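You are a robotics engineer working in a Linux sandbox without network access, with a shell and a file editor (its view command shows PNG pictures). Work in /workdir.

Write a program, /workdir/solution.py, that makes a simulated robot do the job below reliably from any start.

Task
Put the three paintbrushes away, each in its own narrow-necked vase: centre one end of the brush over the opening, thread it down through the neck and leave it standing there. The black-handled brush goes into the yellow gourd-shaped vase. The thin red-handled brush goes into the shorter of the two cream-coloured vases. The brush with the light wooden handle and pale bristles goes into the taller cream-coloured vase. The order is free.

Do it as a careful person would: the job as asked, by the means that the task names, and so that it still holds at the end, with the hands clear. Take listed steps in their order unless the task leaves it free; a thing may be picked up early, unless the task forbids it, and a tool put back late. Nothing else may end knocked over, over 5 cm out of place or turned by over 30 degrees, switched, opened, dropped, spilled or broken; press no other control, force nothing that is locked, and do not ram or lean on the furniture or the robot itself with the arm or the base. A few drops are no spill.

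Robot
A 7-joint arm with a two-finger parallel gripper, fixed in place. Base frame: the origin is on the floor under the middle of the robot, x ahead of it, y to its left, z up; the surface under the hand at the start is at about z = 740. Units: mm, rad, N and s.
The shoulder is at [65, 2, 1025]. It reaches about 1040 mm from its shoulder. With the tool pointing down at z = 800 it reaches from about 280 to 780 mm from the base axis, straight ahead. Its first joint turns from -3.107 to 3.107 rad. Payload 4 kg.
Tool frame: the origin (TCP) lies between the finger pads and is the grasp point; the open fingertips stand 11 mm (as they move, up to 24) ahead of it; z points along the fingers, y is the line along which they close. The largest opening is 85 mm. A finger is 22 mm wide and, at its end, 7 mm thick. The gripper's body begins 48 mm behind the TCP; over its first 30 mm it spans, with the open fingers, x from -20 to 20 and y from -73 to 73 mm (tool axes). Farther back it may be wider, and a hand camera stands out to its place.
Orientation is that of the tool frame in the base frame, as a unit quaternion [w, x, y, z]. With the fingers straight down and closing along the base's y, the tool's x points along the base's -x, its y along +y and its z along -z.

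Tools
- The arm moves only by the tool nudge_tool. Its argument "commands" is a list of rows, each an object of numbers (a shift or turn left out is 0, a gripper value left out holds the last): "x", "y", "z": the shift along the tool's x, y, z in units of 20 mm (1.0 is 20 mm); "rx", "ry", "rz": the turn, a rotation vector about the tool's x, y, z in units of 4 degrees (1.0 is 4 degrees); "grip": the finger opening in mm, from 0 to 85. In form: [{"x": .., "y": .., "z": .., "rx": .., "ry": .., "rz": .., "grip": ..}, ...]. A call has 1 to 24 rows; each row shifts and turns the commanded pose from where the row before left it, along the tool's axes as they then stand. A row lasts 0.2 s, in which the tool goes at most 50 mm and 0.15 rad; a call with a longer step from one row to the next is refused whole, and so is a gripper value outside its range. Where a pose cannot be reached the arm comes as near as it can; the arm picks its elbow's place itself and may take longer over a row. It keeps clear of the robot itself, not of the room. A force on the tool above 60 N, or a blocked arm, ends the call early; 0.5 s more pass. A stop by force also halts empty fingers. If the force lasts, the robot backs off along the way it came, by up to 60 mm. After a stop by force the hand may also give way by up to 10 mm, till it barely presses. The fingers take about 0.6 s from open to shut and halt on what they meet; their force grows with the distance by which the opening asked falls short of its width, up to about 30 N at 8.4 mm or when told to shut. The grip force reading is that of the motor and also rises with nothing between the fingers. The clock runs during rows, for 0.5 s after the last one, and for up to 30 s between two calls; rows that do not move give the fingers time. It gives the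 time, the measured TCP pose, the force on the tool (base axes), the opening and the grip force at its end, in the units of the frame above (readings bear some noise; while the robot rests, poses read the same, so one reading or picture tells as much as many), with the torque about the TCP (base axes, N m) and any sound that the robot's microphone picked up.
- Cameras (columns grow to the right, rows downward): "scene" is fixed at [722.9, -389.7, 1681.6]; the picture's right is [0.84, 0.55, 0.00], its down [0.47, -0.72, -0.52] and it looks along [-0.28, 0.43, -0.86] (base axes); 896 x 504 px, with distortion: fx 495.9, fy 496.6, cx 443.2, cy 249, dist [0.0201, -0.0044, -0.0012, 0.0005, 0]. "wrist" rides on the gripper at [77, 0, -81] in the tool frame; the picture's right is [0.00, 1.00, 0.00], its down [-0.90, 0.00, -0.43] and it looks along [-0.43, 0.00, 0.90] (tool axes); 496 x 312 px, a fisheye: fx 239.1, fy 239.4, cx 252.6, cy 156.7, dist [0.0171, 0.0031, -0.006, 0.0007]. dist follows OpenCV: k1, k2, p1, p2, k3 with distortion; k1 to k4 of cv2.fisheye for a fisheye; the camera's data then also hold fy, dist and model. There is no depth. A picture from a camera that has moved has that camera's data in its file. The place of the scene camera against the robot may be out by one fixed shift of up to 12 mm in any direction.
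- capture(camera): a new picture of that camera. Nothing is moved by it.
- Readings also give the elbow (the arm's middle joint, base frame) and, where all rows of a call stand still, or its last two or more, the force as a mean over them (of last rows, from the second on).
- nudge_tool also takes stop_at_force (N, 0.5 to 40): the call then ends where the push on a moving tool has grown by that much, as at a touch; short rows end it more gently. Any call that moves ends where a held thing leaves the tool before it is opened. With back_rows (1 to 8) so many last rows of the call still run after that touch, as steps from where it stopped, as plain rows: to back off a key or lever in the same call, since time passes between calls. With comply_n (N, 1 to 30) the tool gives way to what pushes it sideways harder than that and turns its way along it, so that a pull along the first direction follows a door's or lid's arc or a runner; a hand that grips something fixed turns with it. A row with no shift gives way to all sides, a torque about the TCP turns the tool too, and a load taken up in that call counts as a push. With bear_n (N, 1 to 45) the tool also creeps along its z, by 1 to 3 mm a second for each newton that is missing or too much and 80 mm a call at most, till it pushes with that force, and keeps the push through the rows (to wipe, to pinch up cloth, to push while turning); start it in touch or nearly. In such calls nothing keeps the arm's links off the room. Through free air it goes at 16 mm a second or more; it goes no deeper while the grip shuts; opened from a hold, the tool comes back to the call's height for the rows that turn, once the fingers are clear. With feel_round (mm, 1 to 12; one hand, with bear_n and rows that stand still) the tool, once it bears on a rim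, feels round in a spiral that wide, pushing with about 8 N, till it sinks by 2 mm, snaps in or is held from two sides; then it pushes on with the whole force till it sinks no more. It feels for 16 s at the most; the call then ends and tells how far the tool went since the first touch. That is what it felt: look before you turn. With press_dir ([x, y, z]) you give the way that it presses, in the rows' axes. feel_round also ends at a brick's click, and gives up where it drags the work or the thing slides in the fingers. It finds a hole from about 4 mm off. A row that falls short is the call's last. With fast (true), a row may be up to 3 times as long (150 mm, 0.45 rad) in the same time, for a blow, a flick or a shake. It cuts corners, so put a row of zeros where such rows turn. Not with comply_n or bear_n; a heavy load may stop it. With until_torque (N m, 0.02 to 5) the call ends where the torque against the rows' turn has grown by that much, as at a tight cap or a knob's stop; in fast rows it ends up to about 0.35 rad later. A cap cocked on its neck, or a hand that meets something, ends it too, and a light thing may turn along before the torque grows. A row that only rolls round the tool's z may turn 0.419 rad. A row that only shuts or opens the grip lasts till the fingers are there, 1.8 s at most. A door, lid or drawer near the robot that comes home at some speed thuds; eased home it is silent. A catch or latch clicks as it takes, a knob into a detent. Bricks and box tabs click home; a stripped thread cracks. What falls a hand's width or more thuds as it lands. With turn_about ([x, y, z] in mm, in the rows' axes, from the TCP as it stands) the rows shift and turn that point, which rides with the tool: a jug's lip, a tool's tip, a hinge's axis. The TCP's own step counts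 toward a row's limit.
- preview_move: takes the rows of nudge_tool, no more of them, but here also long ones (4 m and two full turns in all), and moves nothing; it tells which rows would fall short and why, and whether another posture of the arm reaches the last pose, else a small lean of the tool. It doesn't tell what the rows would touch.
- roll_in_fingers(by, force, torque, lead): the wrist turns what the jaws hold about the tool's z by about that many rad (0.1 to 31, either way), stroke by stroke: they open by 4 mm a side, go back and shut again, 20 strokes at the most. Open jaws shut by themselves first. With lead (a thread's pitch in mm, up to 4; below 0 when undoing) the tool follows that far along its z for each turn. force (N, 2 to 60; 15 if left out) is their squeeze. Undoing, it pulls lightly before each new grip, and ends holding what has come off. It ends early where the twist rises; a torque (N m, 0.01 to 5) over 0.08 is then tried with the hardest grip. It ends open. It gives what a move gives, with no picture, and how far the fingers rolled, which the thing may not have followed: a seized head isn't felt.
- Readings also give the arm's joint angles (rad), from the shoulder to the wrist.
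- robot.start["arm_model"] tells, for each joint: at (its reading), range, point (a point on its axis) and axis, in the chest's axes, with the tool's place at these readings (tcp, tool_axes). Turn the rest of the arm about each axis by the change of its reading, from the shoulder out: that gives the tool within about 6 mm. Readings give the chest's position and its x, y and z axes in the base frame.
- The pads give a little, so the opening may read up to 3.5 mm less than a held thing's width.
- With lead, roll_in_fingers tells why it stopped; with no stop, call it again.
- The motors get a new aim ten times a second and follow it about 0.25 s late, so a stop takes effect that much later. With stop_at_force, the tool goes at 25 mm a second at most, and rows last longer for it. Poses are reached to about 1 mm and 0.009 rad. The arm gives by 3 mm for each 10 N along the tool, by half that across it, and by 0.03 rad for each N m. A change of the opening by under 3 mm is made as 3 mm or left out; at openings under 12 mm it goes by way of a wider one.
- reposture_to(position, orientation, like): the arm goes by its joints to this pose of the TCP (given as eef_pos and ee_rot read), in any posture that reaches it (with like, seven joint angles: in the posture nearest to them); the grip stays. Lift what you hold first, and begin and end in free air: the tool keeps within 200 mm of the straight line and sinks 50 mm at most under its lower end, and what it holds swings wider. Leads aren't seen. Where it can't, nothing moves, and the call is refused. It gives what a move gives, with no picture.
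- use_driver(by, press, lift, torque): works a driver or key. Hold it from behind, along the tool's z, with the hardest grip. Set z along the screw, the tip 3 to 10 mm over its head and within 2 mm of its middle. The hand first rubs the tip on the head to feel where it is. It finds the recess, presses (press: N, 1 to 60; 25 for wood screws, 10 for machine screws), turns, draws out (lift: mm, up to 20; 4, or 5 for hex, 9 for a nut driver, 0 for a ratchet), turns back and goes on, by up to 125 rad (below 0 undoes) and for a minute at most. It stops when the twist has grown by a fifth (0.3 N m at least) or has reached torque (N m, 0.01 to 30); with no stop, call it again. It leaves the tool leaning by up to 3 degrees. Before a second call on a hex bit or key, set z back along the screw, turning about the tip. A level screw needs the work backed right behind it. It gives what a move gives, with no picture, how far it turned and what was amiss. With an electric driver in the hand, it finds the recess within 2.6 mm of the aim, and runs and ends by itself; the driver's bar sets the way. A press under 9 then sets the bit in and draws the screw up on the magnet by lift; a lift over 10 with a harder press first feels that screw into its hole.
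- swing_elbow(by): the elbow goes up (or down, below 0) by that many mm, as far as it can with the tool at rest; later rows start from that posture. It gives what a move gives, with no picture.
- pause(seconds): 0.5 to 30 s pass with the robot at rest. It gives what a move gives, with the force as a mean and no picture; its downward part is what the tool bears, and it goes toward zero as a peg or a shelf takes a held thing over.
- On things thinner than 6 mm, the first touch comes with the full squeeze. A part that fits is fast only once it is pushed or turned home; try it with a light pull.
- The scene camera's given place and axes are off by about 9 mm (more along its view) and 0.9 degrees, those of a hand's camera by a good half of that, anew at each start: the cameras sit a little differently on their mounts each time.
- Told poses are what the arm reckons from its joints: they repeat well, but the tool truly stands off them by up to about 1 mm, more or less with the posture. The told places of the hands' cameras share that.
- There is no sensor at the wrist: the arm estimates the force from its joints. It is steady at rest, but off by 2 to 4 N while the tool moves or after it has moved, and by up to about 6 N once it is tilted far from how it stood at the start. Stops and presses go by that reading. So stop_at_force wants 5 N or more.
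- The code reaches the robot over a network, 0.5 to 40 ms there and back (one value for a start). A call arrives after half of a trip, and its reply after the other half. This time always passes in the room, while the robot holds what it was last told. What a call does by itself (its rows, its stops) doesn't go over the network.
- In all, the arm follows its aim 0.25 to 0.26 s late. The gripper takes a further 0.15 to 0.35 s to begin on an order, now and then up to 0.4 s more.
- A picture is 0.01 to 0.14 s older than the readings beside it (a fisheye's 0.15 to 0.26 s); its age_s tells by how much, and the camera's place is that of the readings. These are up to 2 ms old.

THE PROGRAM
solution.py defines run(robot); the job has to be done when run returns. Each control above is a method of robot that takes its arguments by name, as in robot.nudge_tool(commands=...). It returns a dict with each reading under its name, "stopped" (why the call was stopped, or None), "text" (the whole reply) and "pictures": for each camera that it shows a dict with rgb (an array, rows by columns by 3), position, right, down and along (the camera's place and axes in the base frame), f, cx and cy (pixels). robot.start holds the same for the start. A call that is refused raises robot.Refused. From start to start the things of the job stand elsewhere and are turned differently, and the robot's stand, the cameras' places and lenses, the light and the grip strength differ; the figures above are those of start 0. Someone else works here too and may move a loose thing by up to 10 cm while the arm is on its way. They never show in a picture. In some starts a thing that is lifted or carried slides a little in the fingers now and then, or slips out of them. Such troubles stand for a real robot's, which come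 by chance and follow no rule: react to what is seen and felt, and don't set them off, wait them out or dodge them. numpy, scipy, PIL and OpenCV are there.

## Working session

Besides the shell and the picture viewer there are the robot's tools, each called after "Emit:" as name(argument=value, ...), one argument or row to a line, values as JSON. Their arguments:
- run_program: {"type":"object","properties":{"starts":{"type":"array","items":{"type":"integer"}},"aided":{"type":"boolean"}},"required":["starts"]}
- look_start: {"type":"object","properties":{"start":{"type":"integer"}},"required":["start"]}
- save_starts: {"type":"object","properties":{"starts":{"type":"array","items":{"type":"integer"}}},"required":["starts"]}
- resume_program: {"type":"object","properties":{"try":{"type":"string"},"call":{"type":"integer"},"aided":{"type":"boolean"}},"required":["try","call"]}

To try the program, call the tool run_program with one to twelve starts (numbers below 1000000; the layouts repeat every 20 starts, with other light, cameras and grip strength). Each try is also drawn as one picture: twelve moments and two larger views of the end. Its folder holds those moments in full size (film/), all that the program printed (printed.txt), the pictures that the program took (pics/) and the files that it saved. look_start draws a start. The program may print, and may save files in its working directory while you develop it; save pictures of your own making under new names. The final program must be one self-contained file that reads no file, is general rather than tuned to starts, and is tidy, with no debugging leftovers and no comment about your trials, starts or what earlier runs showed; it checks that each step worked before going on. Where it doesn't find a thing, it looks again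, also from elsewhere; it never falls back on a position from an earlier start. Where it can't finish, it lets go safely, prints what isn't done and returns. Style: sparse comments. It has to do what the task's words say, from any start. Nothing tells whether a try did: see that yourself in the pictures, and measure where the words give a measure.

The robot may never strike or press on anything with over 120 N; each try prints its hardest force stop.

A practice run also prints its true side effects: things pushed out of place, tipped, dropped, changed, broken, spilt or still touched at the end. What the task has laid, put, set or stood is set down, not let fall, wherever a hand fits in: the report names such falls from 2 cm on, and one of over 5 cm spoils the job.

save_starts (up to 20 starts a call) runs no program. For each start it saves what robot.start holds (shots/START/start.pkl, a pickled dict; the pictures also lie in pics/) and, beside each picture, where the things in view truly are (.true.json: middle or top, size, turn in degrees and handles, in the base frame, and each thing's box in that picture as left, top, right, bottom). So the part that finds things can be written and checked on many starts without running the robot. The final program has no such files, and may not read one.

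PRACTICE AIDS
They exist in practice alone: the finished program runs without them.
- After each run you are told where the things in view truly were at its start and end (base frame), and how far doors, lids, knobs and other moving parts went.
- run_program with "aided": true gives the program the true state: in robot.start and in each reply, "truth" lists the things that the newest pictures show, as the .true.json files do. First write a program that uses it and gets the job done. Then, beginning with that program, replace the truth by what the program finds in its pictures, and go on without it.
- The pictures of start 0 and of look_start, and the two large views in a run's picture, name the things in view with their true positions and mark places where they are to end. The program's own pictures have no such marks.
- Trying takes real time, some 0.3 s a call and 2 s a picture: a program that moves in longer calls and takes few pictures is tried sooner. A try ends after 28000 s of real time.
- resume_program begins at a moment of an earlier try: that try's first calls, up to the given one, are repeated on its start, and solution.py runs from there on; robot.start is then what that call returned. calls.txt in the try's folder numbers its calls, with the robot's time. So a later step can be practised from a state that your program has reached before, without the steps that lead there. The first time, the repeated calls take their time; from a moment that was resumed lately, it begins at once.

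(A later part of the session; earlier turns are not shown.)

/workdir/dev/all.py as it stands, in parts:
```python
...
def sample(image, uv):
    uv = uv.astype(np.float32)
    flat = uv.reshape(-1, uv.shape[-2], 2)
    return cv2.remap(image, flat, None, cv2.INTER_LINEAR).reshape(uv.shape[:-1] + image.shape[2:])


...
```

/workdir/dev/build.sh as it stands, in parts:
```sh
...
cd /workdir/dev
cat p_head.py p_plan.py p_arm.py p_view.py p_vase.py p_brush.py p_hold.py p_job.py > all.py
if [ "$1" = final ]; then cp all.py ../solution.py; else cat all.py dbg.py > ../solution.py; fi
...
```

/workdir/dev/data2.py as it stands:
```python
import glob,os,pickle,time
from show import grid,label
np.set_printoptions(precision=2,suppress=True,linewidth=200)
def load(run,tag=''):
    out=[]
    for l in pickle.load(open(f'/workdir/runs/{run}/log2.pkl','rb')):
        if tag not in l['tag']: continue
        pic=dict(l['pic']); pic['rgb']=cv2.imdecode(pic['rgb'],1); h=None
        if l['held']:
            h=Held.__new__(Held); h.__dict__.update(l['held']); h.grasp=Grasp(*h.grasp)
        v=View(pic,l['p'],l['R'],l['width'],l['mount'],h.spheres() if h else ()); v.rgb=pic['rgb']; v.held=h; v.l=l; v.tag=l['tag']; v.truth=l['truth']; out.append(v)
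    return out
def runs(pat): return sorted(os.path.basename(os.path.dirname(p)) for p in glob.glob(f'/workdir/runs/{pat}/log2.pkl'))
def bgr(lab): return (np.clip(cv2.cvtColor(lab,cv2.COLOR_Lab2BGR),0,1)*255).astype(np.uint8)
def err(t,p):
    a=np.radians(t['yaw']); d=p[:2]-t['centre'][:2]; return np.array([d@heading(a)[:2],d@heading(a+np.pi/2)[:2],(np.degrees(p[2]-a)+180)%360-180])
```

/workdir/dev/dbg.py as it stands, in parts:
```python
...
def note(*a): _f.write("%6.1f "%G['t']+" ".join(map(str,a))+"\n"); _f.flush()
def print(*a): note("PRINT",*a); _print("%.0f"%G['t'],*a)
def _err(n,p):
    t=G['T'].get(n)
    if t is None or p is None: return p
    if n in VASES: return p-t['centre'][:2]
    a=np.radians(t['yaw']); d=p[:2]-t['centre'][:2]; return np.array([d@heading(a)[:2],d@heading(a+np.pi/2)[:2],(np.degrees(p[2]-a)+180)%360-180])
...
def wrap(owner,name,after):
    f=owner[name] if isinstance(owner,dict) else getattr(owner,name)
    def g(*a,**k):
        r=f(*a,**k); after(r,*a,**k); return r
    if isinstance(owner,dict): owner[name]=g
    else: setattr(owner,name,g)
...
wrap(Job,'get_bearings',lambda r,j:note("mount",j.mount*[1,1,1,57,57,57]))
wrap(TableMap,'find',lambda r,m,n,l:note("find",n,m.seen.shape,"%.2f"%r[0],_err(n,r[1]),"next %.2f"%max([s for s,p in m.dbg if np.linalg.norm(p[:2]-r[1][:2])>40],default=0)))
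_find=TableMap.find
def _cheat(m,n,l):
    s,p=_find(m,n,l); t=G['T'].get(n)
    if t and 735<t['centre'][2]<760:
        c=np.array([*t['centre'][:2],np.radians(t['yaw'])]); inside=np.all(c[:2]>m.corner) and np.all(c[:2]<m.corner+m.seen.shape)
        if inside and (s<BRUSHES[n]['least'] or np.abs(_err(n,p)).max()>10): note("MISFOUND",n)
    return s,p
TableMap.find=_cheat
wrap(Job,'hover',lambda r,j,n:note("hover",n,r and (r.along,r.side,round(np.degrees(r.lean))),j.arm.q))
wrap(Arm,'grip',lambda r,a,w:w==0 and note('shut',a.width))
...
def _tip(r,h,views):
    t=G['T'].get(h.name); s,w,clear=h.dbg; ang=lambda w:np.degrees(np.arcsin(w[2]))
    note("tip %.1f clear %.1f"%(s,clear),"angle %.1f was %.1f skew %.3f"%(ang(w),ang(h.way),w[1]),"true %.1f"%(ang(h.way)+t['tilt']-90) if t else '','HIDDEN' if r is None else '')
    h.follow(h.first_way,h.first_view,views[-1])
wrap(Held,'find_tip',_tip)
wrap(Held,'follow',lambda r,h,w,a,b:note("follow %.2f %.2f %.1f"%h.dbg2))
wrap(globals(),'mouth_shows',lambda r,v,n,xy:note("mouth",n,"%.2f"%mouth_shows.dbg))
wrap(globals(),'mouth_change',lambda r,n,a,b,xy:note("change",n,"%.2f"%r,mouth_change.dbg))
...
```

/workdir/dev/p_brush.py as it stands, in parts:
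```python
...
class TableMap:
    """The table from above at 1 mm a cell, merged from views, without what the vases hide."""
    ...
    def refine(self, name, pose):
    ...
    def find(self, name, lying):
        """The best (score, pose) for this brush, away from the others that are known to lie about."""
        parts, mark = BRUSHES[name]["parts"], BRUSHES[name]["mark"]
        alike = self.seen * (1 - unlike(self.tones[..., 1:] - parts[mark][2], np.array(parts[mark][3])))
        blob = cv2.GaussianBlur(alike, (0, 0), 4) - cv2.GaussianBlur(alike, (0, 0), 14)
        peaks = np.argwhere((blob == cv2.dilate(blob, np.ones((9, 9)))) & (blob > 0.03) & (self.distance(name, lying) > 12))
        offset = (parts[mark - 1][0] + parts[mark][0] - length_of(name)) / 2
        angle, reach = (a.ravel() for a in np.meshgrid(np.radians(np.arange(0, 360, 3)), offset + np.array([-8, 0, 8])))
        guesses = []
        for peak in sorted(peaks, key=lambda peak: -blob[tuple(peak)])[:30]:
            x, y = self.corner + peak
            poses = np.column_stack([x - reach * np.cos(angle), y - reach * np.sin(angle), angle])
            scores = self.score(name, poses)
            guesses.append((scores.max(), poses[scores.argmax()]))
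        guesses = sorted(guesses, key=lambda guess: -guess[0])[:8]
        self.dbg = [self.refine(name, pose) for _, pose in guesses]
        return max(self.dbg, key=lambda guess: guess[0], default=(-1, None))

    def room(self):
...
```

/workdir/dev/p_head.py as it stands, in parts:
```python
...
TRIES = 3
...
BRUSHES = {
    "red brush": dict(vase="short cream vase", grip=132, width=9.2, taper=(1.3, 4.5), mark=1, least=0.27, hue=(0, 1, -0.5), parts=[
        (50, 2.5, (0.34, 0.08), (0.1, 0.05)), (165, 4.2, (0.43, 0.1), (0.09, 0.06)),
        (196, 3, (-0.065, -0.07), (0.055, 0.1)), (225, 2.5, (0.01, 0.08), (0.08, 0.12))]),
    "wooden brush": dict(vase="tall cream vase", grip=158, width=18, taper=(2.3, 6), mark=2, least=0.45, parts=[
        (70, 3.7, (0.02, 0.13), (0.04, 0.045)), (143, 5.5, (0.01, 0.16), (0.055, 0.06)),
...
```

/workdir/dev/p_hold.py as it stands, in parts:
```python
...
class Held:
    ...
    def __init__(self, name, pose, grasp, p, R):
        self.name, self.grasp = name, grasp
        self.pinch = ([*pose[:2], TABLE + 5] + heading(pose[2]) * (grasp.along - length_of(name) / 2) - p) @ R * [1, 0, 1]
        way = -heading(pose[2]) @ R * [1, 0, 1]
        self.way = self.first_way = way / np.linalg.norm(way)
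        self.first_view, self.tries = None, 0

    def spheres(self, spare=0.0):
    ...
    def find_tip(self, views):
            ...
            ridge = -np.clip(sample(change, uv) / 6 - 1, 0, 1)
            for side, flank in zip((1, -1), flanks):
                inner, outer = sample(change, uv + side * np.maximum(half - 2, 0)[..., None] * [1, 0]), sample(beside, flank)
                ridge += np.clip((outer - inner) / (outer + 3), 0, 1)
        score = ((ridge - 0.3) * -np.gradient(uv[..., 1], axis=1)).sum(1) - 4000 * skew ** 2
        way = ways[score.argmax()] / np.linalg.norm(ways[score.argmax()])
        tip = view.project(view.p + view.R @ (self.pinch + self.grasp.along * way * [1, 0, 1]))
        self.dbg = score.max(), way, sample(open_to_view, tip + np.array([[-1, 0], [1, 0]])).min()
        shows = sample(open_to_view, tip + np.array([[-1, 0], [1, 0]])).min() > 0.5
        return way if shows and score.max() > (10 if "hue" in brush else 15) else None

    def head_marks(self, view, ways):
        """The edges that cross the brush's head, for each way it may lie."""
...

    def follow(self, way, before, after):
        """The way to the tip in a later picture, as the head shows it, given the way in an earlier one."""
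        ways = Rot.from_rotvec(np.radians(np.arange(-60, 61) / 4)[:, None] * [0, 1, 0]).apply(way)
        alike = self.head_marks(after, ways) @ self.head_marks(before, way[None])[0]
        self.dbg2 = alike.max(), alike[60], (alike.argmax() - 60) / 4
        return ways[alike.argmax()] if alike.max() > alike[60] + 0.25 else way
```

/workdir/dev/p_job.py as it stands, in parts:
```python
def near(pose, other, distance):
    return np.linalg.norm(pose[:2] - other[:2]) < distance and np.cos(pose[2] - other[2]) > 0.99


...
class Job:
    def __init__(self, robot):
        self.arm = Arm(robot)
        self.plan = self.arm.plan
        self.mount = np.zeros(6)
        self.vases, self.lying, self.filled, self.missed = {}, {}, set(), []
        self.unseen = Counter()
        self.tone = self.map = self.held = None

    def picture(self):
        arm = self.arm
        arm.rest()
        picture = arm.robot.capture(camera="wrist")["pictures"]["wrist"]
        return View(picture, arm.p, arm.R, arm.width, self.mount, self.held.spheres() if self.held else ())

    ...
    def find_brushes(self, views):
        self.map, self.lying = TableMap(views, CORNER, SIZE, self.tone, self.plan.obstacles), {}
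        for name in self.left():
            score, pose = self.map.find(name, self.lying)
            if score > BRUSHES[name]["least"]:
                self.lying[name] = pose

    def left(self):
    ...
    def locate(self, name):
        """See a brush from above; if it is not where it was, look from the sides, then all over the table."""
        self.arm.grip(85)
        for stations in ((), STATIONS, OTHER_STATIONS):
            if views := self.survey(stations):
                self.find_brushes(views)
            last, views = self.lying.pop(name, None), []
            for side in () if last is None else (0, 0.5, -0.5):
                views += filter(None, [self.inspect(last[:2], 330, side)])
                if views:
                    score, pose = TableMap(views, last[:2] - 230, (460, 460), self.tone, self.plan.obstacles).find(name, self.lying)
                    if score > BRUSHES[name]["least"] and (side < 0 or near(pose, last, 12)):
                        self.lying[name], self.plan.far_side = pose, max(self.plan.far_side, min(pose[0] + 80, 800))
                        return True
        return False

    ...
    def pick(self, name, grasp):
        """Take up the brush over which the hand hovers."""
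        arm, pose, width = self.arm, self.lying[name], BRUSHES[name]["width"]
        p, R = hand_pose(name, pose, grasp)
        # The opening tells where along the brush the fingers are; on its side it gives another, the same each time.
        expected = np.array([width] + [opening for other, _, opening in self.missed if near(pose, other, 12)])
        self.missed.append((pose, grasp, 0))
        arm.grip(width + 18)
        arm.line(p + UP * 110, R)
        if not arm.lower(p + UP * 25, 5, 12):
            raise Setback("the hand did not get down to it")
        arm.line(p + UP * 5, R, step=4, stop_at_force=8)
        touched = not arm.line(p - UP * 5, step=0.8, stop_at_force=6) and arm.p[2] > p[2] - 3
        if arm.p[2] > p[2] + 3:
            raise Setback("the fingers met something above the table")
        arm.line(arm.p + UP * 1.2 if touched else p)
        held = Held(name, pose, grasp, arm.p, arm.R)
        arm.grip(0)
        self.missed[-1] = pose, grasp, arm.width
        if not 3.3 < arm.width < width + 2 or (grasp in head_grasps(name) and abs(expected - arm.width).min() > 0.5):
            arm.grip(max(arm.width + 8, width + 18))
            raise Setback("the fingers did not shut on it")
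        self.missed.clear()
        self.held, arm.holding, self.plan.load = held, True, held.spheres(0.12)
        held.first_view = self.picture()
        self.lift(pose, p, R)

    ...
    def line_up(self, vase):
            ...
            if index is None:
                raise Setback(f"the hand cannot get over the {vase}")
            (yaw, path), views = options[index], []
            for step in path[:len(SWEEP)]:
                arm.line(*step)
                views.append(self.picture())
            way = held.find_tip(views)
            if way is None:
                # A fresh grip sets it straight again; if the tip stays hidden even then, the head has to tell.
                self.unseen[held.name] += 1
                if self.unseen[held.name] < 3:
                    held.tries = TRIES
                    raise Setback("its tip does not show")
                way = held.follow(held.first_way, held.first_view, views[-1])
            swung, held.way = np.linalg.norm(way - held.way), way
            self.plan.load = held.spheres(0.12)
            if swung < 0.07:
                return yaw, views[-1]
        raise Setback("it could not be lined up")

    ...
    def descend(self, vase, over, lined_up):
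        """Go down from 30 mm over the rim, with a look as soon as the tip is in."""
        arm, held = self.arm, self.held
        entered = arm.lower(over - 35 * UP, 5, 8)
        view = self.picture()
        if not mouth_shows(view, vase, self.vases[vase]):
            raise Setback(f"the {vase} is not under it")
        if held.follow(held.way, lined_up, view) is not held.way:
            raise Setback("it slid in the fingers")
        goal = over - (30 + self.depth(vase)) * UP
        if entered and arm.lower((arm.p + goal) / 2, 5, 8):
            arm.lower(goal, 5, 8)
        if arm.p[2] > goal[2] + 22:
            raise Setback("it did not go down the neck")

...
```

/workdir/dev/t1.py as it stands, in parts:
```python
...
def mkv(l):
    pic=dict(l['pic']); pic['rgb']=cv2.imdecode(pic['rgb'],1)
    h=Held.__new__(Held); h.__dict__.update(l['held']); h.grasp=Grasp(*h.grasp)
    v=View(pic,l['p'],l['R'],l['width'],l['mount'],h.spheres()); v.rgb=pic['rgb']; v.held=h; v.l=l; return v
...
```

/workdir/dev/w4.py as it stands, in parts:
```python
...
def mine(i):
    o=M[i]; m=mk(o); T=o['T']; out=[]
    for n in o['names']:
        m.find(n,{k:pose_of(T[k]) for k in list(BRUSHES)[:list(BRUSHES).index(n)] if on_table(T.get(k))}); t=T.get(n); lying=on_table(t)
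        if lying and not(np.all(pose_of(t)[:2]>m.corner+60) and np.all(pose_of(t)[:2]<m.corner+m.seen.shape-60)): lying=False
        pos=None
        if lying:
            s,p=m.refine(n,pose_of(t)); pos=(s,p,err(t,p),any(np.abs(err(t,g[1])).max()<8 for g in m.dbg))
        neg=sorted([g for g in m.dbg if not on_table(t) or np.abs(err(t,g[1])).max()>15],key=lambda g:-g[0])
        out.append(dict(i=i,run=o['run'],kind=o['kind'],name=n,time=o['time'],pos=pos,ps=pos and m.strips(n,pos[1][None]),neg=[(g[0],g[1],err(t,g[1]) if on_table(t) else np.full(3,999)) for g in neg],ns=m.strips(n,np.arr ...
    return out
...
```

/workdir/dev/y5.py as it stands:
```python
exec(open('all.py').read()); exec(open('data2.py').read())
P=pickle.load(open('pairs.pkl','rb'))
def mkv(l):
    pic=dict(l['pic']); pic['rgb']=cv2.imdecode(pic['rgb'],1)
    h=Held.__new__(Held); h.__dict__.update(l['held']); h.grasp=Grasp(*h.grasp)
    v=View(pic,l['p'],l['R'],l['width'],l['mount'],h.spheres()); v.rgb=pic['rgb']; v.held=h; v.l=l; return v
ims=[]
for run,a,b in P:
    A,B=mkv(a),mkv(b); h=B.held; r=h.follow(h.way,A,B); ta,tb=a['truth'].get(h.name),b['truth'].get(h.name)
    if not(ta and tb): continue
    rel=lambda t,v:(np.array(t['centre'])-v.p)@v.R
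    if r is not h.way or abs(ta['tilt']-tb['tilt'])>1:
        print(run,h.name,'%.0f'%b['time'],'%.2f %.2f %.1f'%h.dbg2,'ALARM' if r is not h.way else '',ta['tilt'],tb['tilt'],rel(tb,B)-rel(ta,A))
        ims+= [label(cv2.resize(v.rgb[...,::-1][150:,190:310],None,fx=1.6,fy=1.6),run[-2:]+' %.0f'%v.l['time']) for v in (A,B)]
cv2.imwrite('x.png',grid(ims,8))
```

```bash
cd /workdir/dev && python - <<'E'
def sub(f,a,b):
    s=open(f).read(); assert s.count(a)==1,(f,a,s.count(a)); open(f,'w').write(s.replace(a,b))
sub('p_hold.py','''        self.first_view, self.tries = None, 0
''','''        self.tries = 0
''')
sub('p_hold.py','''        shows = sample(open_to_view, tip + np.array([[-1, 0], [1, 0]])).min() > 0.5
        return way if shows and score.max() > (10 if "hue" in brush else 15) else None
''','''        if score.max() < (10 if "hue" in brush else 15):
            return None
        if sample(open_to_view, tip + np.array([[-1, 0], [1, 0]])).min() > 0.5:
            return way
        # A finger hides the very tip, but the handle may show far enough to tell that it has not sagged.
        return self.first_way if np.linalg.norm(way - self.first_way) < 0.06 else None
''')
s=open('p_hold.py').read(); s=s[:s.index("    def follow(")]+'''    def slid(self, before, after):
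        """Whether the head has turned in the fingers between two pictures."""
        angles = np.radians(np.arange(-60, 61) / 4)
        ways = Rot.from_rotvec(angles[:, None] * [0, 1, 0]).apply(self.way)
        alike = self.head_marks(after, ways) @ self.head_marks(before, self.way[None])[0]
        return alike.max() > max(alike[abs(angles) < 0.03].max() + 0.2, 0.85)
'''
open('p_hold.py','w').write(s)
sub('p_job.py','''        held.first_view = self.picture()
''','')
sub('p_job.py','''                # A fresh grip sets it straight again; if the tip stays hidden even then, the head has to tell.
''','''                # A fresh grip sets it straight again.
''')
sub('p_job.py','''                way = held.follow(held.first_way, held.first_view, views[-1])
''','''                way = held.first_way
''')
sub('p_job.py','''        if held.follow(held.way, lined_up, view) is not held.way:
''','''        if held.tries < TRIES and held.slid(lined_up, view):
''')
sub('p_job.py','''        self.unseen = Counter()
''','''        self.unseen, self.decoys = Counter(), {name: [] for name in BRUSHES}
''')
sub('p_job.py','''            score, pose = self.map.find(name, self.lying)
            if score > BRUSHES[name]["least"]:
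                self.lying[name] = pose
''','''            if (pose := self.spot(self.map, name)) is not None:
                self.lying[name] = pose

    def spot(self, table, name):
        """Where a map shows the brush, or None. What else looks like it while it shows plainly is ruled out."""
        least, guesses = BRUSHES[name]["least"], table.find(name, self.lying)
        for score, pose in guesses:
            if score > least + 0.12:
                self.decoys[name] += [other for _, other in guesses if np.linalg.norm(other[:2] - pose[:2]) > 100]
                return pose
            if score > least and not any(near(pose, other, 25) for other in self.decoys[name]):
                return pose
        return None
''')
sub('p_job.py','''                    score, pose = TableMap(views, last[:2] - 230, (460, 460), self.tone, self.plan.obstacles).find(name, self.lying)
                    if score > BRUSHES[name]["least"] and (side < 0 or near(pose, last, 12)):
''','''                    pose = self.spot(TableMap(views, last[:2] - 230, (460, 460), self.tone, self.plan.obstacles), name)
                    if pose is not None and (side < 0 or near(pose, last, 12)):
''')
sub('p_brush.py','''        guesses = sorted(guesses, key=lambda guess: -guess[0])[:8]
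        self.dbg = [self.refine(name, pose) for _, pose in guesses]
        return max(self.dbg, key=lambda guess: guess[0], default=(-1, None))
''','''        guesses = sorted(guesses, key=lambda guess: -guess[0])[:8]
        return sorted((self.refine(name, pose) for _, pose in guesses), key=lambda guess: -guess[0])
''')
sub('p_brush.py','"""The best (score, pose) for this brush, away from the others that are known to lie about."""','"""Likely (score, pose) of this brush, the best first, away from the others that are known to lie about."""')
sub('w4.py',"m.find(n,{","m.dbg=m.find(n,{")
sub('dbg.py',"""wrap(TableMap,'find',lambda r,m,n,l:note("find",n,m.seen.shape,"%.2f"%r[0],_err(n,r[1]),"next %.2f"%max([s for s,p in m.dbg if np.linalg.norm(p[:2]-r[1][:2])>40],default=0)))
_find=TableMap.find
def _cheat(m,n,l):
    s,p=_find(m,n,l); t=G['T'].get(n)
""","""wrap(TableMap,'find',lambda r,m,n,l:r and note("find",n,m.seen.shape,"%.2f"%r[0][0],_err(n,r[0][1]),"next %.2f"%max([s for s,p in r if np.linalg.norm(p[:2]-r[0][1][:2])>40],default=0)))
def _spot(p,j,m,n):
    t=G['T'].get(n)
""")
sub('dbg.py',"""        if inside and (s<BRUSHES[n]['least'] or np.abs(_err(n,p)).max()>10): note("MISFOUND",n)
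    return s,p
TableMap.find=_cheat
""","""        if inside and (p is None or np.abs(_err(n,p)).max()>10): note("MISFOUND",n,_err(n,p))
wrap(Job,'spot',_spot)
""")
sub('dbg.py',"""    h.follow(h.first_way,h.first_view,views[-1])
""","")
sub('dbg.py',"""wrap(Held,'follow',lambda r,h,w,a,b:note("follow %.2f %.2f %.1f"%h.dbg2))
""","")
s=open('y5.py').read()
s=s[:s.index("ims=[]")]+'''
al=0;det=[]
for run,a,b in P:
    A,B=mkv(a),mkv(b); h=B.held
    if h.slid(A,B): print('false',run,h.name,b['time'])
'''
open('y5.py','w').write(s)
E
./build.sh && python y5.py && python t1.py | tail -22
```

```text
1093 all.py
false 012_start54 wooden brush 275.9
false 012_start60 black brush 395.5Traceback (most recent call last):
  File "/workdir/dev/t1.py", line 20, in <module>
    r=h.find_tip(V); true=ang(h.way)+t['tilt']-90; odd=abs(V[-1].width-BRUSHES[h.name]['width'])>.5
  File "<string>", line 701, in find_tip
AttributeError: 'Held' object has no attribute 'first_way'
```

```bash
cd /workdir/dev && sed -i 's/h.grasp=Grasp(\*h.grasp)$/h.grasp=Grasp(*h.grasp); h.first_way=np.array([-np.cos(h.grasp.lean),0,np.sin(h.grasp.lean)])/' t1.py && python t1.py x | tail -24
```

```text
007_start21 wooden brush t219 w18.1 found 18.4 true 21.1 was 22.1 score 47.3 clear 1.00  []
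007_start28 red brush t204 w8.7 found 24.0 true 21.8 was 26.8 score 27.2 clear 1.00  []
008_start31 red brush t272 w9.2 found 30.0 true 22.8 was 21.8 score 17.5 clear 0.00 NONE []
008_start33 black brush t291 w10.8 found 25.4 true 17.9 was 16.9 score 41.7 clear 1.00  []
008_start33 black brush t304 w10.8 found 25.4 true 17.4 was 25.4 score 41.6 clear 1.00  []
008_start35 wooden brush t454 w18.0 found 23.2 true 21.0 was 22.0 score 57.5 clear 1.00  []
008_start36 black brush t76 w10.8 found 27.8 true 18.1 was 17.1 score 34.9 clear 1.00  []
008_start36 black brush t86 w10.8 found 27.8 true 18.4 was 27.4 score 31.3 clear 1.00  []
008_start36 red brush t883 w9.1 found 32.8 true 29.0 was 22.0 score 18.0 clear 0.78  []
008_start36 red brush t895 w9.1 found 34.8 true 28.8 was 32.8 score 17.6 clear 0.00 NONE []
008_start36 red brush t904 w8.7 found 33.2 true 29.2 was 24.2 score 17.7 clear 0.72  []
008_start36 red brush t914 w8.7 found 35.2 true 29.2 was 33.2 score 17.2 clear 0.00 NONE []
008_start36 red brush t930 w8.7 found 32.8 true 29.0 was 22.0 score 17.6 clear 0.00 NONE []
011_start50 black brush t421 w7.6 found 29.6 true 22.0 was 22.0 score 22.0 clear 1.00  []
011_start50 black brush t517 w7.6 found 21.6 true 22.2 was 22.2 score 33.3 clear 1.00  []
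011_start50 black brush t613 w7.6 found 20.8 true 21.9 was 21.9 score 34.1 clear 1.00  []
012_start62 black brush t152 w7.7 found 20.8 true 22.1 was 22.1 score 36.3 clear 1.00  []
red brush 67 63 err 0.65 0.93 scores [15.25 17.24 17.55 17.55 17.64] clear [0. 0. 0. 0. 0. 0.]
wooden brush 54 54 err -0.42 0.64 scores [32.85 37.56 44.7  44.74 44.78] clear [1. 1. 1. 1. 1. 1.]
black brush 48 48 err -0.47 0.51 scores [40.28 42.33 42.52 42.84 43.34] clear [0. 1. 1. 1. 1. 1.]
```

Emit:
run_program(
  starts=[56,64,65,66,67,68,69,70,71,72,73,74],
  aided=true,
)

```text
start 56: the program ran to its end; ended at 240 s after 162 calls; force stops 0; side effects: none; picture: runs/013_start56/film.png
truly, at the start (base frame, mm): black engobe brush middle [440.0, 281.0, 746.0], turned -116.0 degrees; gourd vase middle [494.0, -68.0, 815.0], turned 65.0 degrees; slatted pine stand middle [2027.0, -865.0, 617.0], turned -90.0 degrees; art brush middle [357.0, -170.0, 744.0], turned 76.0 degrees; bone-dry bud vase middle [625.0, 45.0, 797.0], turned 152.0 degrees; slip brush middle [557.0, 311.0, 746.0], turned -78.0 degrees; oatmeal glazed vase middle [488.0, 129.0, 815.0], turned 10.0 degrees
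truly, at the end (base frame, mm): black engobe brush middle [497.0, -65.0, 840.0], turned 38.0 degrees; gourd vase middle [494.0, -68.0, 815.0], turned 65.0 degrees; slatted pine stand middle [2027.0, -865.0, 617.0], turned -90.0 degrees; art brush middle [621.0, 35.0, 855.0], turned -119.0 degrees; bone-dry bud vase middle [625.0, 45.0, 797.0], turned 152.0 degrees; slip brush middle [495.0, 122.0, 846.0], turned -44.0 degrees; oatmeal glazed vase middle [488.0, 129.0, 815.0], turned 10.0 degrees; wire scoring tool middle [623.0, 359.0, 746.0], turned -86.0 degrees

start 64: the program ran to its end; ended at 246 s after 162 calls; force stops 0; side effects: none; picture: runs/013_start64/film.png
truly, at the start (base frame, mm): black engobe brush middle [467.0, 80.0, 746.0], turned -90.0 degrees; gourd vase middle [562.0, 54.0, 815.0], turned 19.0 degrees; slatted pine stand middle [2027.0, -815.0, 617.0], turned -90.0 degrees; art brush middle [509.0, -72.0, 744.0], turned -12.0 degrees; bone-dry bud vase middle [691.0, -124.0, 798.0], turned -156.0 degrees; slip brush middle [461.0, 355.0, 746.0], turned -29.0 degrees; oatmeal glazed vase middle [692.0, 193.0, 815.0], turned -55.0 degrees
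truly, at the end (base frame, mm): black engobe brush middle [559.0, 59.0, 840.0], turned 131.0 degrees; gourd vase middle [562.0, 54.0, 815.0], turned 19.0 degrees; slatted pine stand middle [2027.0, -815.0, 617.0], turned -90.0 degrees; art brush middle [681.0, -131.0, 858.0], turned -136.0 degrees; bone-dry bud vase middle [691.0, -124.0, 798.0], turned -156.0 degrees; slip brush middle [685.0, 200.0, 846.0], turned 134.0 degrees; oatmeal glazed vase middle [692.0, 193.0, 815.0], turned -55.0 degrees; wire scoring tool middle [623.0, 409.0, 746.0], turned -86.0 degrees; large clay slab middle [778.0, 455.0, 756.0], turned -85.0 degrees; wooden spoon middle [662.0, 550.0, 747.0], turned -89.0 degrees; small clay block middle [861.0, 462.0, 761.0], turned -98.0 degrees; plywood work board middle [812.0, 535.0, 744.0], turned -88.0 degrees

start 65: the program ran to its end; ended at 321 s after 202 calls; force stops 0; side effects: none; picture: runs/013_start65/film.png
truly, at the start (base frame, mm): black engobe brush middle [497.0, 166.0, 746.0], turned -124.0 degrees; gourd vase middle [657.0, 80.0, 815.0], turned 144.0 degrees; slatted pine stand middle [2027.0, -765.0, 617.0], turned -90.0 degrees; art brush middle [514.0, -28.0, 744.0], turned 57.0 degrees; bone-dry bud vase middle [700.0, -134.0, 798.0], turned -171.0 degrees; slip brush middle [483.0, 554.0, 746.0], turned 163.0 degrees; oatmeal glazed vase middle [598.0, 323.0, 815.0], turned -99.0 degrees
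truly, at the end (base frame, mm): black engobe brush middle [659.0, 75.0, 840.0], turned -81.0 degrees; gourd vase middle [657.0, 80.0, 815.0], turned 144.0 degrees; slatted pine stand middle [2027.0, -765.0, 617.0], turned -90.0 degrees; art brush middle [693.0, -145.0, 858.0], turned -124.0 degrees; bone-dry bud vase middle [700.0, -134.0, 798.0], turned -171.0 degrees; slip brush middle [605.0, 321.0, 846.0], turned -28.0 degrees; oatmeal glazed vase middle [598.0, 323.0, 815.0], turned -99.0 degrees; wire scoring tool middle [623.0, 459.0, 746.0], turned -86.0 degrees
136 black brush: the fingers did not shut on it
244 wooden brush: it slipped out of the fingers

start 66: the program ran to its end; ended at 395 s after 248 calls; force stops 0; side effects: none; picture: runs/013_start66/film.png
truly, at the start (base frame, mm): black engobe brush middle [612.0, 45.0, 746.0], turned 171.0 degrees; gourd vase middle [613.0, 163.0, 815.0], turned 13.0 degrees; slatted pine stand middle [2027.0, -815.0, 617.0], turned -90.0 degrees; art brush middle [644.0, -63.0, 744.0], turned 10.0 degrees; bone-dry bud vase middle [474.0, -178.0, 797.0], turned -160.0 degrees; slip brush middle [537.0, 581.0, 746.0], turned -70.0 degrees; oatmeal glazed vase middle [650.0, 270.0, 815.0], turned -90.0 degrees
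truly, at the end (base frame, mm): black engobe brush middle [614.0, 167.0, 840.0], turned 60.0 degrees; gourd vase middle [613.0, 163.0, 815.0], turned 13.0 degrees; slatted pine stand middle [2027.0, -815.0, 617.0], turned -90.0 degrees; art brush middle [472.0, -168.0, 858.0], turned 98.0 degrees; bone-dry bud vase middle [474.0, -178.0, 797.0], turned -160.0 degrees; slip brush middle [658.0, 264.0, 846.0], turned -40.0 degrees; oatmeal glazed vase middle [650.0, 270.0, 815.0], turned -90.0 degrees; wire scoring tool middle [623.0, 409.0, 746.0], turned -86.0 degrees; wooden spoon middle [662.0, 550.0, 747.0], turned -89.0 degrees; large clay slab middle [778.0, 455.0, 756.0], turned -85.0 degrees; small clay block middle [861.0, 462.0, 761.0], turned -98.0 degrees; plywood work board middle [812.0, 535.0, 744.0], turned -88.0 degrees; clay lid middle [782.0, 605.0, 756.0], turned -90.0 degrees; clay knob middle [858.0, 550.0, 762.0], turned -90.0 degrees
69 red brush: it slipped out of the fingers
156 red brush: it slipped out of the fingers

start 67: the program ran to its end; ended at 332 s after 208 calls; force stops 0; side effects: none; picture: runs/013_start67/film.png
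truly, at the start (base frame, mm): black engobe brush middle [450.0, 271.0, 746.0], turned 84.0 degrees; gourd vase middle [533.0, 235.0, 815.0], turned -133.0 degrees; slatted pine stand middle [2027.0, -765.0, 617.0], turned -90.0 degrees; art brush middle [483.0, 47.0, 744.0], turned 12.0 degrees; bone-dry bud vase middle [459.0, -93.0, 797.0], turned 158.0 degrees; slip brush middle [416.0, 543.0, 746.0], turned 82.0 degrees; oatmeal glazed vase middle [663.0, 152.0, 815.0], turned 16.0 degrees
truly, at the end (base frame, mm): black engobe brush middle [534.0, 239.0, 840.0], turned 79.0 degrees; gourd vase middle [533.0, 235.0, 815.0], turned -133.0 degrees; slatted pine stand middle [2027.0, -765.0, 617.0], turned -90.0 degrees; art brush middle [457.0, -81.0, 858.0], turned 99.0 degrees; bone-dry bud vase middle [459.0, -93.0, 797.0], turned 158.0 degrees; slip brush middle [661.0, 142.0, 846.0], turned -104.0 degrees; oatmeal glazed vase middle [663.0, 152.0, 815.0], turned 16.0 degrees; wire scoring tool middle [623.0, 459.0, 746.0], turned -86.0 degrees
truly, parts that move: right table drawer slides from 0 (shut) to 320 (open) mm: 0 at the start, 0 to 0 on the way, 0 at the end
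254 wooden brush: it slipped out of the fingers

start 68: the program ran to its end; ended at 368 s after 225 calls; force stops 0; side effects: none; picture: runs/013_start68/film.png
truly, at the start (base frame, mm): black engobe brush middle [433.0, 39.0, 746.0], turned -138.0 degrees; gourd vase middle [590.0, -31.0, 815.0], turned 61.0 degrees; slatted pine stand middle [2027.0, -865.0, 617.0], turned -90.0 degrees; art brush middle [677.0, -194.0, 744.0], turned 122.0 degrees; bone-dry bud vase middle [549.0, -224.0, 797.0], turned 65.0 degrees; slip brush middle [550.0, 184.0, 746.0], turned -82.0 degrees; oatmeal glazed vase middle [442.0, 199.0, 815.0], turned -171.0 degrees
truly, at the end (base frame, mm): black engobe brush middle [588.0, -35.0, 840.0], turned -103.0 degrees; gourd vase middle [590.0, -31.0, 815.0], turned 61.0 degrees; slatted pine stand middle [2027.0, -865.0, 617.0], turned -90.0 degrees; art brush middle [558.0, -228.0, 859.0], turned -18.0 degrees; bone-dry bud vase middle [549.0, -224.0, 797.0], turned 65.0 degrees; slip brush middle [436.0, 206.0, 846.0], turned 134.0 degrees; oatmeal glazed vase middle [442.0, 199.0, 815.0], turned -171.0 degrees
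68 wooden brush: the fingers did not shut on it

start 69: the program ran to its end; ended at 303 s after 186 calls; force stops 0; side effects: none; picture: runs/013_start69/film.png
truly, at the start (base frame, mm): black engobe brush middle [354.0, 1.0, 746.0], turned -78.0 degrees; gourd vase middle [656.0, 90.0, 815.0], turned 105.0 degrees; slatted pine stand middle [2027.0, -865.0, 617.0], turned -90.0 degrees; art brush middle [421.0, -217.0, 744.0], turned 33.0 degrees; bone-dry bud vase middle [589.0, -138.0, 797.0], turned 89.0 degrees; slip brush middle [487.0, 265.0, 746.0], turned 109.0 degrees; oatmeal glazed vase middle [538.0, 49.0, 815.0], turned -91.0 degrees
truly, at the end (base frame, mm): black engobe brush middle [654.0, 86.0, 840.0], turned -103.0 degrees; gourd vase middle [656.0, 90.0, 815.0], turned 105.0 degrees; art brush middle [589.0, -126.0, 858.0], turned 82.0 degrees; bone-dry bud vase middle [589.0, -138.0, 797.0], turned 89.0 degrees; slip brush middle [534.0, 41.0, 846.0], turned -117.0 degrees; oatmeal glazed vase middle [538.0, 49.0, 815.0], turned -91.0 degrees
226 wooden brush: the fingers did not shut on it

start 70: the program ran to its end; ended at 335 s after 210 calls; force stops 0; side effects: none; picture: runs/013_start70/film.png
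truly, at the start (base frame, mm): black engobe brush middle [343.0, 200.0, 746.0], turned 61.0 degrees; gourd vase middle [545.0, 87.0, 815.0], turned 148.0 degrees; slatted pine stand middle [1977.0, -815.0, 617.0], turned -90.0 degrees; art brush middle [390.0, -124.0, 744.0], turned 41.0 degrees; bone-dry bud vase middle [645.0, -168.0, 798.0], turned -77.0 degrees; slip brush middle [326.0, 548.0, 746.0], turned -77.0 degrees; oatmeal glazed vase middle [459.0, 235.0, 815.0], turned -102.0 degrees
truly, at the end (base frame, mm): black engobe brush middle [545.0, 82.0, 840.0], turned -89.0 degrees; gourd vase middle [545.0, 87.0, 815.0], turned 148.0 degrees; slatted pine stand middle [1977.0, -815.0, 617.0], turned -90.0 degrees; art brush middle [636.0, -177.0, 858.0], turned -141.0 degrees; bone-dry bud vase middle [645.0, -168.0, 798.0], turned -77.0 degrees; slip brush middle [453.0, 242.0, 846.0], turned 134.0 degrees; oatmeal glazed vase middle [459.0, 235.0, 815.0], turned -102.0 degrees; wire scoring tool middle [573.0, 409.0, 746.0], turned -86.0 degrees; wooden spoon middle [612.0, 550.0, 747.0], turned -89.0 degrees
truly, parts that move: right table drawer slides from 0 (shut) to 320 (open) mm: 0 at the start, 0 to 0 on the way, 0 at the end; left table drawer slides from 0 (shut) to 320 (open) mm: 0 at the start, 0 to 0 on the way, 0 at the end
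69 black brush: it slipped out of the fingers

start 71: the program ran to its end; ended at 262 s after 167 calls; force stops 0; side effects: none; picture: runs/013_start71/film.png
truly, at the start (base frame, mm): black engobe brush middle [529.0, 67.0, 746.0], turned 170.0 degrees; gourd vase middle [688.0, 5.0, 815.0], turned 155.0 degrees; slatted pine stand middle [2027.0, -815.0, 617.0], turned -90.0 degrees; art brush middle [350.0, -92.0, 744.0], turned 81.0 degrees; bone-dry bud vase middle [522.0, -70.0, 797.0], turned -153.0 degrees; slip brush middle [520.0, 296.0, 746.0], turned -177.0 degrees; oatmeal glazed vase middle [547.0, 219.0, 815.0], turned 91.0 degrees
truly, at the end (base frame, mm): black engobe brush middle [687.0, 1.0, 841.0], turned -86.0 degrees; gourd vase middle [688.0, 5.0, 815.0], turned 155.0 degrees; art brush middle [529.0, -63.0, 859.0], turned 46.0 degrees; bone-dry bud vase middle [522.0, -70.0, 797.0], turned -153.0 degrees; slip brush middle [541.0, 224.0, 846.0], turned 142.0 degrees; oatmeal glazed vase middle [547.0, 219.0, 815.0], turned 91.0 degrees

start 72: the program ran to its end; ended at 273 s after 174 calls; force stops 0; side effects: none; picture: runs/013_start72/film.png
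truly, at the start (base frame, mm): black engobe brush middle [423.0, 270.0, 746.0], turned 105.0 degrees; gourd vase middle [534.0, 42.0, 815.0], turned 49.0 degrees; slatted pine stand middle [2027.0, -815.0, 617.0], turned -90.0 degrees; art brush middle [411.0, -167.0, 744.0], turned 158.0 degrees; bone-dry bud vase middle [618.0, -131.0, 797.0], turned 38.0 degrees; slip brush middle [353.0, 231.0, 746.0], turned 81.0 degrees; oatmeal glazed vase middle [604.0, 233.0, 815.0], turned 26.0 degrees
truly, at the end (base frame, mm): black engobe brush middle [532.0, 38.0, 840.0], turned -132.0 degrees; gourd vase middle [534.0, 42.0, 815.0], turned 49.0 degrees; slatted pine stand middle [2027.0, -815.0, 617.0], turned -90.0 degrees; art brush middle [612.0, -141.0, 857.0], turned -133.0 degrees; bone-dry bud vase middle [618.0, -131.0, 797.0], turned 38.0 degrees; slip brush middle [605.0, 224.0, 846.0], turned -92.0 degrees; oatmeal glazed vase middle [604.0, 233.0, 815.0], turned 26.0 degrees; slip jar middle [879.0, 33.0, 806.0], turned -92.0 degrees

start 73: the program ran to its end; ended at 390 s after 241 calls; force stops 0; side effects: none; picture: runs/013_start73/film.png
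truly, at the start (base frame, mm): black engobe brush middle [402.0, 75.0, 746.0], turned 40.0 degrees; gourd vase middle [619.0, 101.0, 815.0], turned -68.0 degrees; slatted pine stand middle [2027.0, -815.0, 617.0], turned -90.0 degrees; art brush middle [487.0, -182.0, 744.0], turned -178.0 degrees; bone-dry bud vase middle [699.0, -54.0, 798.0], turned -123.0 degrees; slip brush middle [404.0, 276.0, 746.0], turned -21.0 degrees; oatmeal glazed vase middle [582.0, 231.0, 815.0], turned -148.0 degrees
truly, at the end (base frame, mm): black engobe brush middle [618.0, 96.0, 840.0], turned -105.0 degrees; gourd vase middle [619.0, 101.0, 815.0], turned -68.0 degrees; slatted pine stand middle [2027.0, -815.0, 617.0], turned -90.0 degrees; art brush middle [690.0, -63.0, 859.0], turned -139.0 degrees; bone-dry bud vase middle [699.0, -54.0, 798.0], turned -123.0 degrees; slip brush middle [575.0, 238.0, 846.0], turned 141.0 degrees; oatmeal glazed vase middle [582.0, 231.0, 815.0], turned -148.0 degrees; slip jar middle [879.0, 33.0, 806.0], turned -92.0 degrees
220 black brush: it slipped out of the fingers

start 74: the program ran to its end; ended at 424 s after 279 calls; force stops 0; side effects: none; picture: runs/013_start74/film.png
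truly, at the start (base frame, mm): black engobe brush middle [557.0, 281.0, 746.0], turned 90.0 degrees; gourd vase middle [664.0, 100.0, 815.0], turned 139.0 degrees; slatted pine stand middle [2027.0, -765.0, 617.0], turned -90.0 degrees; art brush middle [417.0, 6.0, 744.0], turned -154.0 degrees; bone-dry bud vase middle [451.0, -121.0, 797.0], turned 156.0 degrees; slip brush middle [482.0, 509.0, 746.0], turned -160.0 degrees; oatmeal glazed vase middle [638.0, 228.0, 815.0], turned -78.0 degrees
truly, at the end (base frame, mm): black engobe brush middle [663.0, 96.0, 840.0], turned -103.0 degrees; gourd vase middle [664.0, 100.0, 815.0], turned 139.0 degrees; slatted pine stand middle [2027.0, -765.0, 617.0], turned -90.0 degrees; art brush middle [457.0, -129.0, 855.0], turned -56.0 degrees; bone-dry bud vase middle [451.0, -121.0, 797.0], turned 156.0 degrees; slip brush middle [631.0, 233.0, 846.0], turned 152.0 degrees; oatmeal glazed vase middle [638.0, 228.0, 815.0], turned -78.0 degrees
65 red brush: it slipped out of the fingers
164 black brush: the fingers did not shut on it
197 black brush: the fingers did not shut on it
241 black brush: its tip does not show
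280 black brush: the fingers did not shut on it
```

```bash
cd /workdir/runs && grep MISFOUND 013*/notes.txt; sed -n '/===== black/,/end black/p' 013_start74/notes.txt | cut -c1-170 | grep -v "stop stopped"
```

```text
013_start66/notes.txt:  41.1 MISFOUND black brush [  2.4   7.7 -10.1]
013_start73/notes.txt:  78.4 MISFOUND wooden brush None
013_start73/notes.txt:  87.0 MISFOUND wooden brush None
 140.2 ===== black brush
 144.3 find black brush (461, 461) 0.57 [ 0.   0.  -0.6] next 0.24
 150.2 hover black brush (152, 1, 22) [ 0.7  1.  -0.1  0.5  0.4  1.9  0.8]
 156.9 moved black brush [557.0, 281.0, 746.0] [526.0, 321.0, 745.0] 94.0 90
 156.9 lower True [-0.4  1.4 -0.7]
 163.2 shut 0.0
 164.5 PRINT black brush: the fingers did not shut on it
 172.2 find black brush (461, 461) 0.49 [ 0.6  1.1 -0.1] next 0.16
 175.6 find black brush (461, 461) 0.50 [ 0.6  0.1 -0.4] next 0.22
 179.5 find black brush (461, 461) 0.49 [ 0.6  0.7 -0.7] next 0.25
 183.2 hover black brush (152, 1, 22) [0.8 1.  0.  0.6 0.3 1.8 0.8]
 189.6 lower True [ 0.3 -0.4  0.2]
 196.2 shut 7.8
 197.4 PRINT black brush: the fingers did not shut on it
 204.9 find black brush (461, 461) 0.48 [-1.   0.5  0. ] next 0.21
 208.3 hover black brush (152, 1, 22) [0.9 1.  0.1 0.6 0.2 1.8 0.9]
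 214.8 lower True [ 0.2 -1.2  0.5]
 221.4 shut 7.8
 224.4 picked black brush 7.8
 229.1 vase gourd vase [664.8 100.3] [0.8 0.3]
 240.7 tip 7.4 clear 1.0 angle 43.6 was 22.1 skew 0.000 true 22.1 HIDDEN
 240.7 PRINT black brush: its tip does not show
 253.5 lower True [-0.1  0.8  2.5]
 256.8 laid {'wooden brush': array([480.8, 509.9,   3.5]), 'black brush': array([470. , 200. ,   1.6])}
 261.6 find black brush (461, 461) 0.52 [-0.5  1.   0. ] next 0.19
 264.9 hover black brush (152, 1, 22) [ 0.7  0.7 -0.1  1.3  0.4  1.5  0.7]
 271.5 lower True [-0.5 -0.3  0.3]
 278.5 shut 7.8
 279.6 PRINT black brush: the fingers did not shut on it
 286.8 find black brush (461, 461) 0.48 [-1.  -0.2 -0.3] next 0.18
 290.1 hover black brush (152, 1, 22) [ 0.6  0.7 -0.2  1.3  0.4  1.5  0.7]
 296.7 lower True [-0.3  0.6  0.4]
 303.3 shut 7.8
 306.4 picked black brush 7.8
 309.6 vase gourd vase [664.4 100.1] [0.4 0.1]
 323.4 tip 39.9 clear 1.0 angle 23.2 was 22.1 skew 0.003 true 22.1 
 327.0 lower True [ 0.3  0.7 -0.2]
 328.0 mouth gourd vase 1.49
 331.2 lower True [-1.  -0.  -0.1]
 334.3 lower True [ 0.5 -0.1 -0.4]
 336.8 vase gourd vase [664.4 100.1] [0.4 0.1]
 346.9 change gourd vase 0.54 (array([0.3, 0.2]), np.float64(0.6241493603831794))
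 346.9 end black brush [-1. -4. 25.] 90
```

```bash
cd /workdir/runs && for s in 65 66 67 70 73 74; do echo == $s; grep -B4 -A3 "slipped out" 013_start$s/notes.txt | cut -c1-200; done
```

```text
== 65
 234.2 lower True [ 0.3 -0.7  0.6]
 238.7 stop stopped in row 11: the force on the tool changed by as much as was asked; the commanded pose now lies on the r [423.7, 572.1, 765.6] [0.7, -0.7, 2.1]
 240.9 shut 17.9
 243.9 stop stopped in row 7: the held thing left the tool; the commanded pose is now the measured one [424.1, 572.0, 930.1] [-0.2, 0.5, 0.7]
 243.9 PRINT wooden brush: it slipped out of the fingers
 249.9 find wooden brush (461, 461) 0.77 [-0.5  1.5 -1.7] next 0.30
 254.3 find wooden brush (461, 461) 0.79 [-0.4  1.5 -1.6] next 0.21
 261.2 find wooden brush (461, 461) 0.81 [-0.7  1.3 -1.4] next 0.20
== 66
  59.5 lower True [ 0.3 -0.2 -1. ]
  64.2 stop stopped in row 14: the force on the tool changed by as much as was asked; the commanded pose now lies on the r [666.7, -59.1, 765.0] [-0.4, 1.5, 0.3]
  66.0 shut 9.2
  69.1 stop stopped in row 7: the held thing left the tool; the commanded pose is now the measured one [667.3, -58.1, 954.1] [0.6, 0.5, -1.1]
  69.1 PRINT red brush: it slipped out of the fingers
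  76.0 find red brush (461, 461) 0.56 [-0.8  0.2 -0.7] next 0.41
  80.1 find red brush (461, 461) 0.62 [-0.7  0.6 -0.9] next 0.40
  84.5 find red brush (461, 461) 0.67 [-0.7 -0.5 -0.1] next 0.40
--
 149.9 picked red brush 9.2
 154.5 vase short cream vase [ 473.6 -176.9] [-0.4  1.1]
 154.5 refused reposture_to it found no way there; nothing moved
 156.1 stop the held thing left the tool; the commanded pose is now the measured one [467.9, -13.6, 1092.9] [-0.3, 1.7, -0.7]
 156.1 PRINT red brush: it slipped out of the fingers
 161.3 find red brush (461, 461) 0.79 [-0.1 -0.6  0. ] next 0.43
 165.4 find red brush (461, 461) 0.79 [-0.1 -0.5 -0.3] next 0.42
 172.0 find red brush (461, 461) 0.83 [-0.1 -1.2  0.6] next 0.38
== 67
 245.2 lower True [-0.4  0.4 -0.1]
 249.8 stop stopped in row 13: the force on the tool changed by as much as was asked; the commanded pose now lies on the r [469.6, 461.1, 765.2] [-0.2, -0.4, 0.9]
 251.7 shut 17.9
 254.0 stop stopped in row 5: the held thing left the tool; the commanded pose is now the measured one [468.4, 462.0, 883.6] [0.4, 0.6, -0.3]
 254.0 PRINT wooden brush: it slipped out of the fingers
 261.0 find wooden brush (461, 461) 0.79 [ 1.4 -1.6  1. ] next 0.25
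 265.0 find wooden brush (461, 461) 0.79 [ 0.9 -1.8  1.3] next 0.25
 269.6 find wooden brush (461, 461) 0.79 [ 1.1 -1.4  0.6] next 0.26
== 70
  64.6 stop stopped in row 9: the force on the tool changed by as much as was asked; the commanded pose now lies on the ro [352.8, 218.5, 765.1] [0.9, -0.4, 0.7]
  66.7 moved black brush [367.0, 265.0, 745.0] [376.0, 261.0, 745.0] 61.0 30
  66.7 shut 9.0
  69.0 stop stopped in row 5: the held thing left the tool; the commanded pose is now the measured one [351.9, 217.8, 882.2] [0.1, 0.3, -0.4]
  69.0 PRINT black brush: it slipped out of the fingers
  70.4 moved black brush [385.0, 232.0, 745.0] [382.0, 234.0, 746.0] 60.0 178
  76.0 find black brush (461, 461) 0.57 [-0.6 -1.2 -0.6] next 0.20
  79.5 find black brush (461, 461) 0.61 [-1.3 -0.8 -0.6] next 0.19
== 73
 206.1 hover black brush (152, 1, 17) [ 0.3  0.5 -0.   1.5  0.1  1.4  0.3]
 212.8 lower True [ 0.1 -0.5 -0.4]
 216.9 stop stopped in row 10: the force on the tool changed by as much as was asked; the commanded pose now lies on the r [448.2, 110.1, 765.2] [1.9, 0.3, 1.0]
 218.7 shut 11.8
 219.8 PRINT black brush: it slipped out of the fingers
 228.5 find black brush (461, 461) 0.57 [-1.3  0.8  0. ] next 0.20
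 236.2 find black brush (461, 461) 0.58 [-0.9  0.9  0.3] next 0.20
 242.7 find black brush (461, 461) 0.60 [-0.9  0.5  0.6] next 0.25
== 74
  54.5 stop stopped in row 12: the force on the tool changed by as much as was asked; the commanded pose now lies on the r [392.4, -5.5, 765.3] [-1.3, -0.7, -0.4]
  56.5 shut 9.2
  61.2 picked red brush 9.2
  64.8 stop the held thing left the tool; the commanded pose is now the measured one [437.1, 276.9, 1073.8] [-1.4, -1.6, -1.2]
  64.8 PRINT red brush: it slipped out of the fingers
  65.9 moved red brush [421.0, 292.0, 749.0] [421.0, 292.0, 744.0] -55.0 36
  70.1 find red brush (461, 461) 0.70 [ 2.8 -0.6  0.7] next 0.30
  74.0 find red brush (461, 461) 0.76 [3.4 0.2 0.4] next 0.15
```

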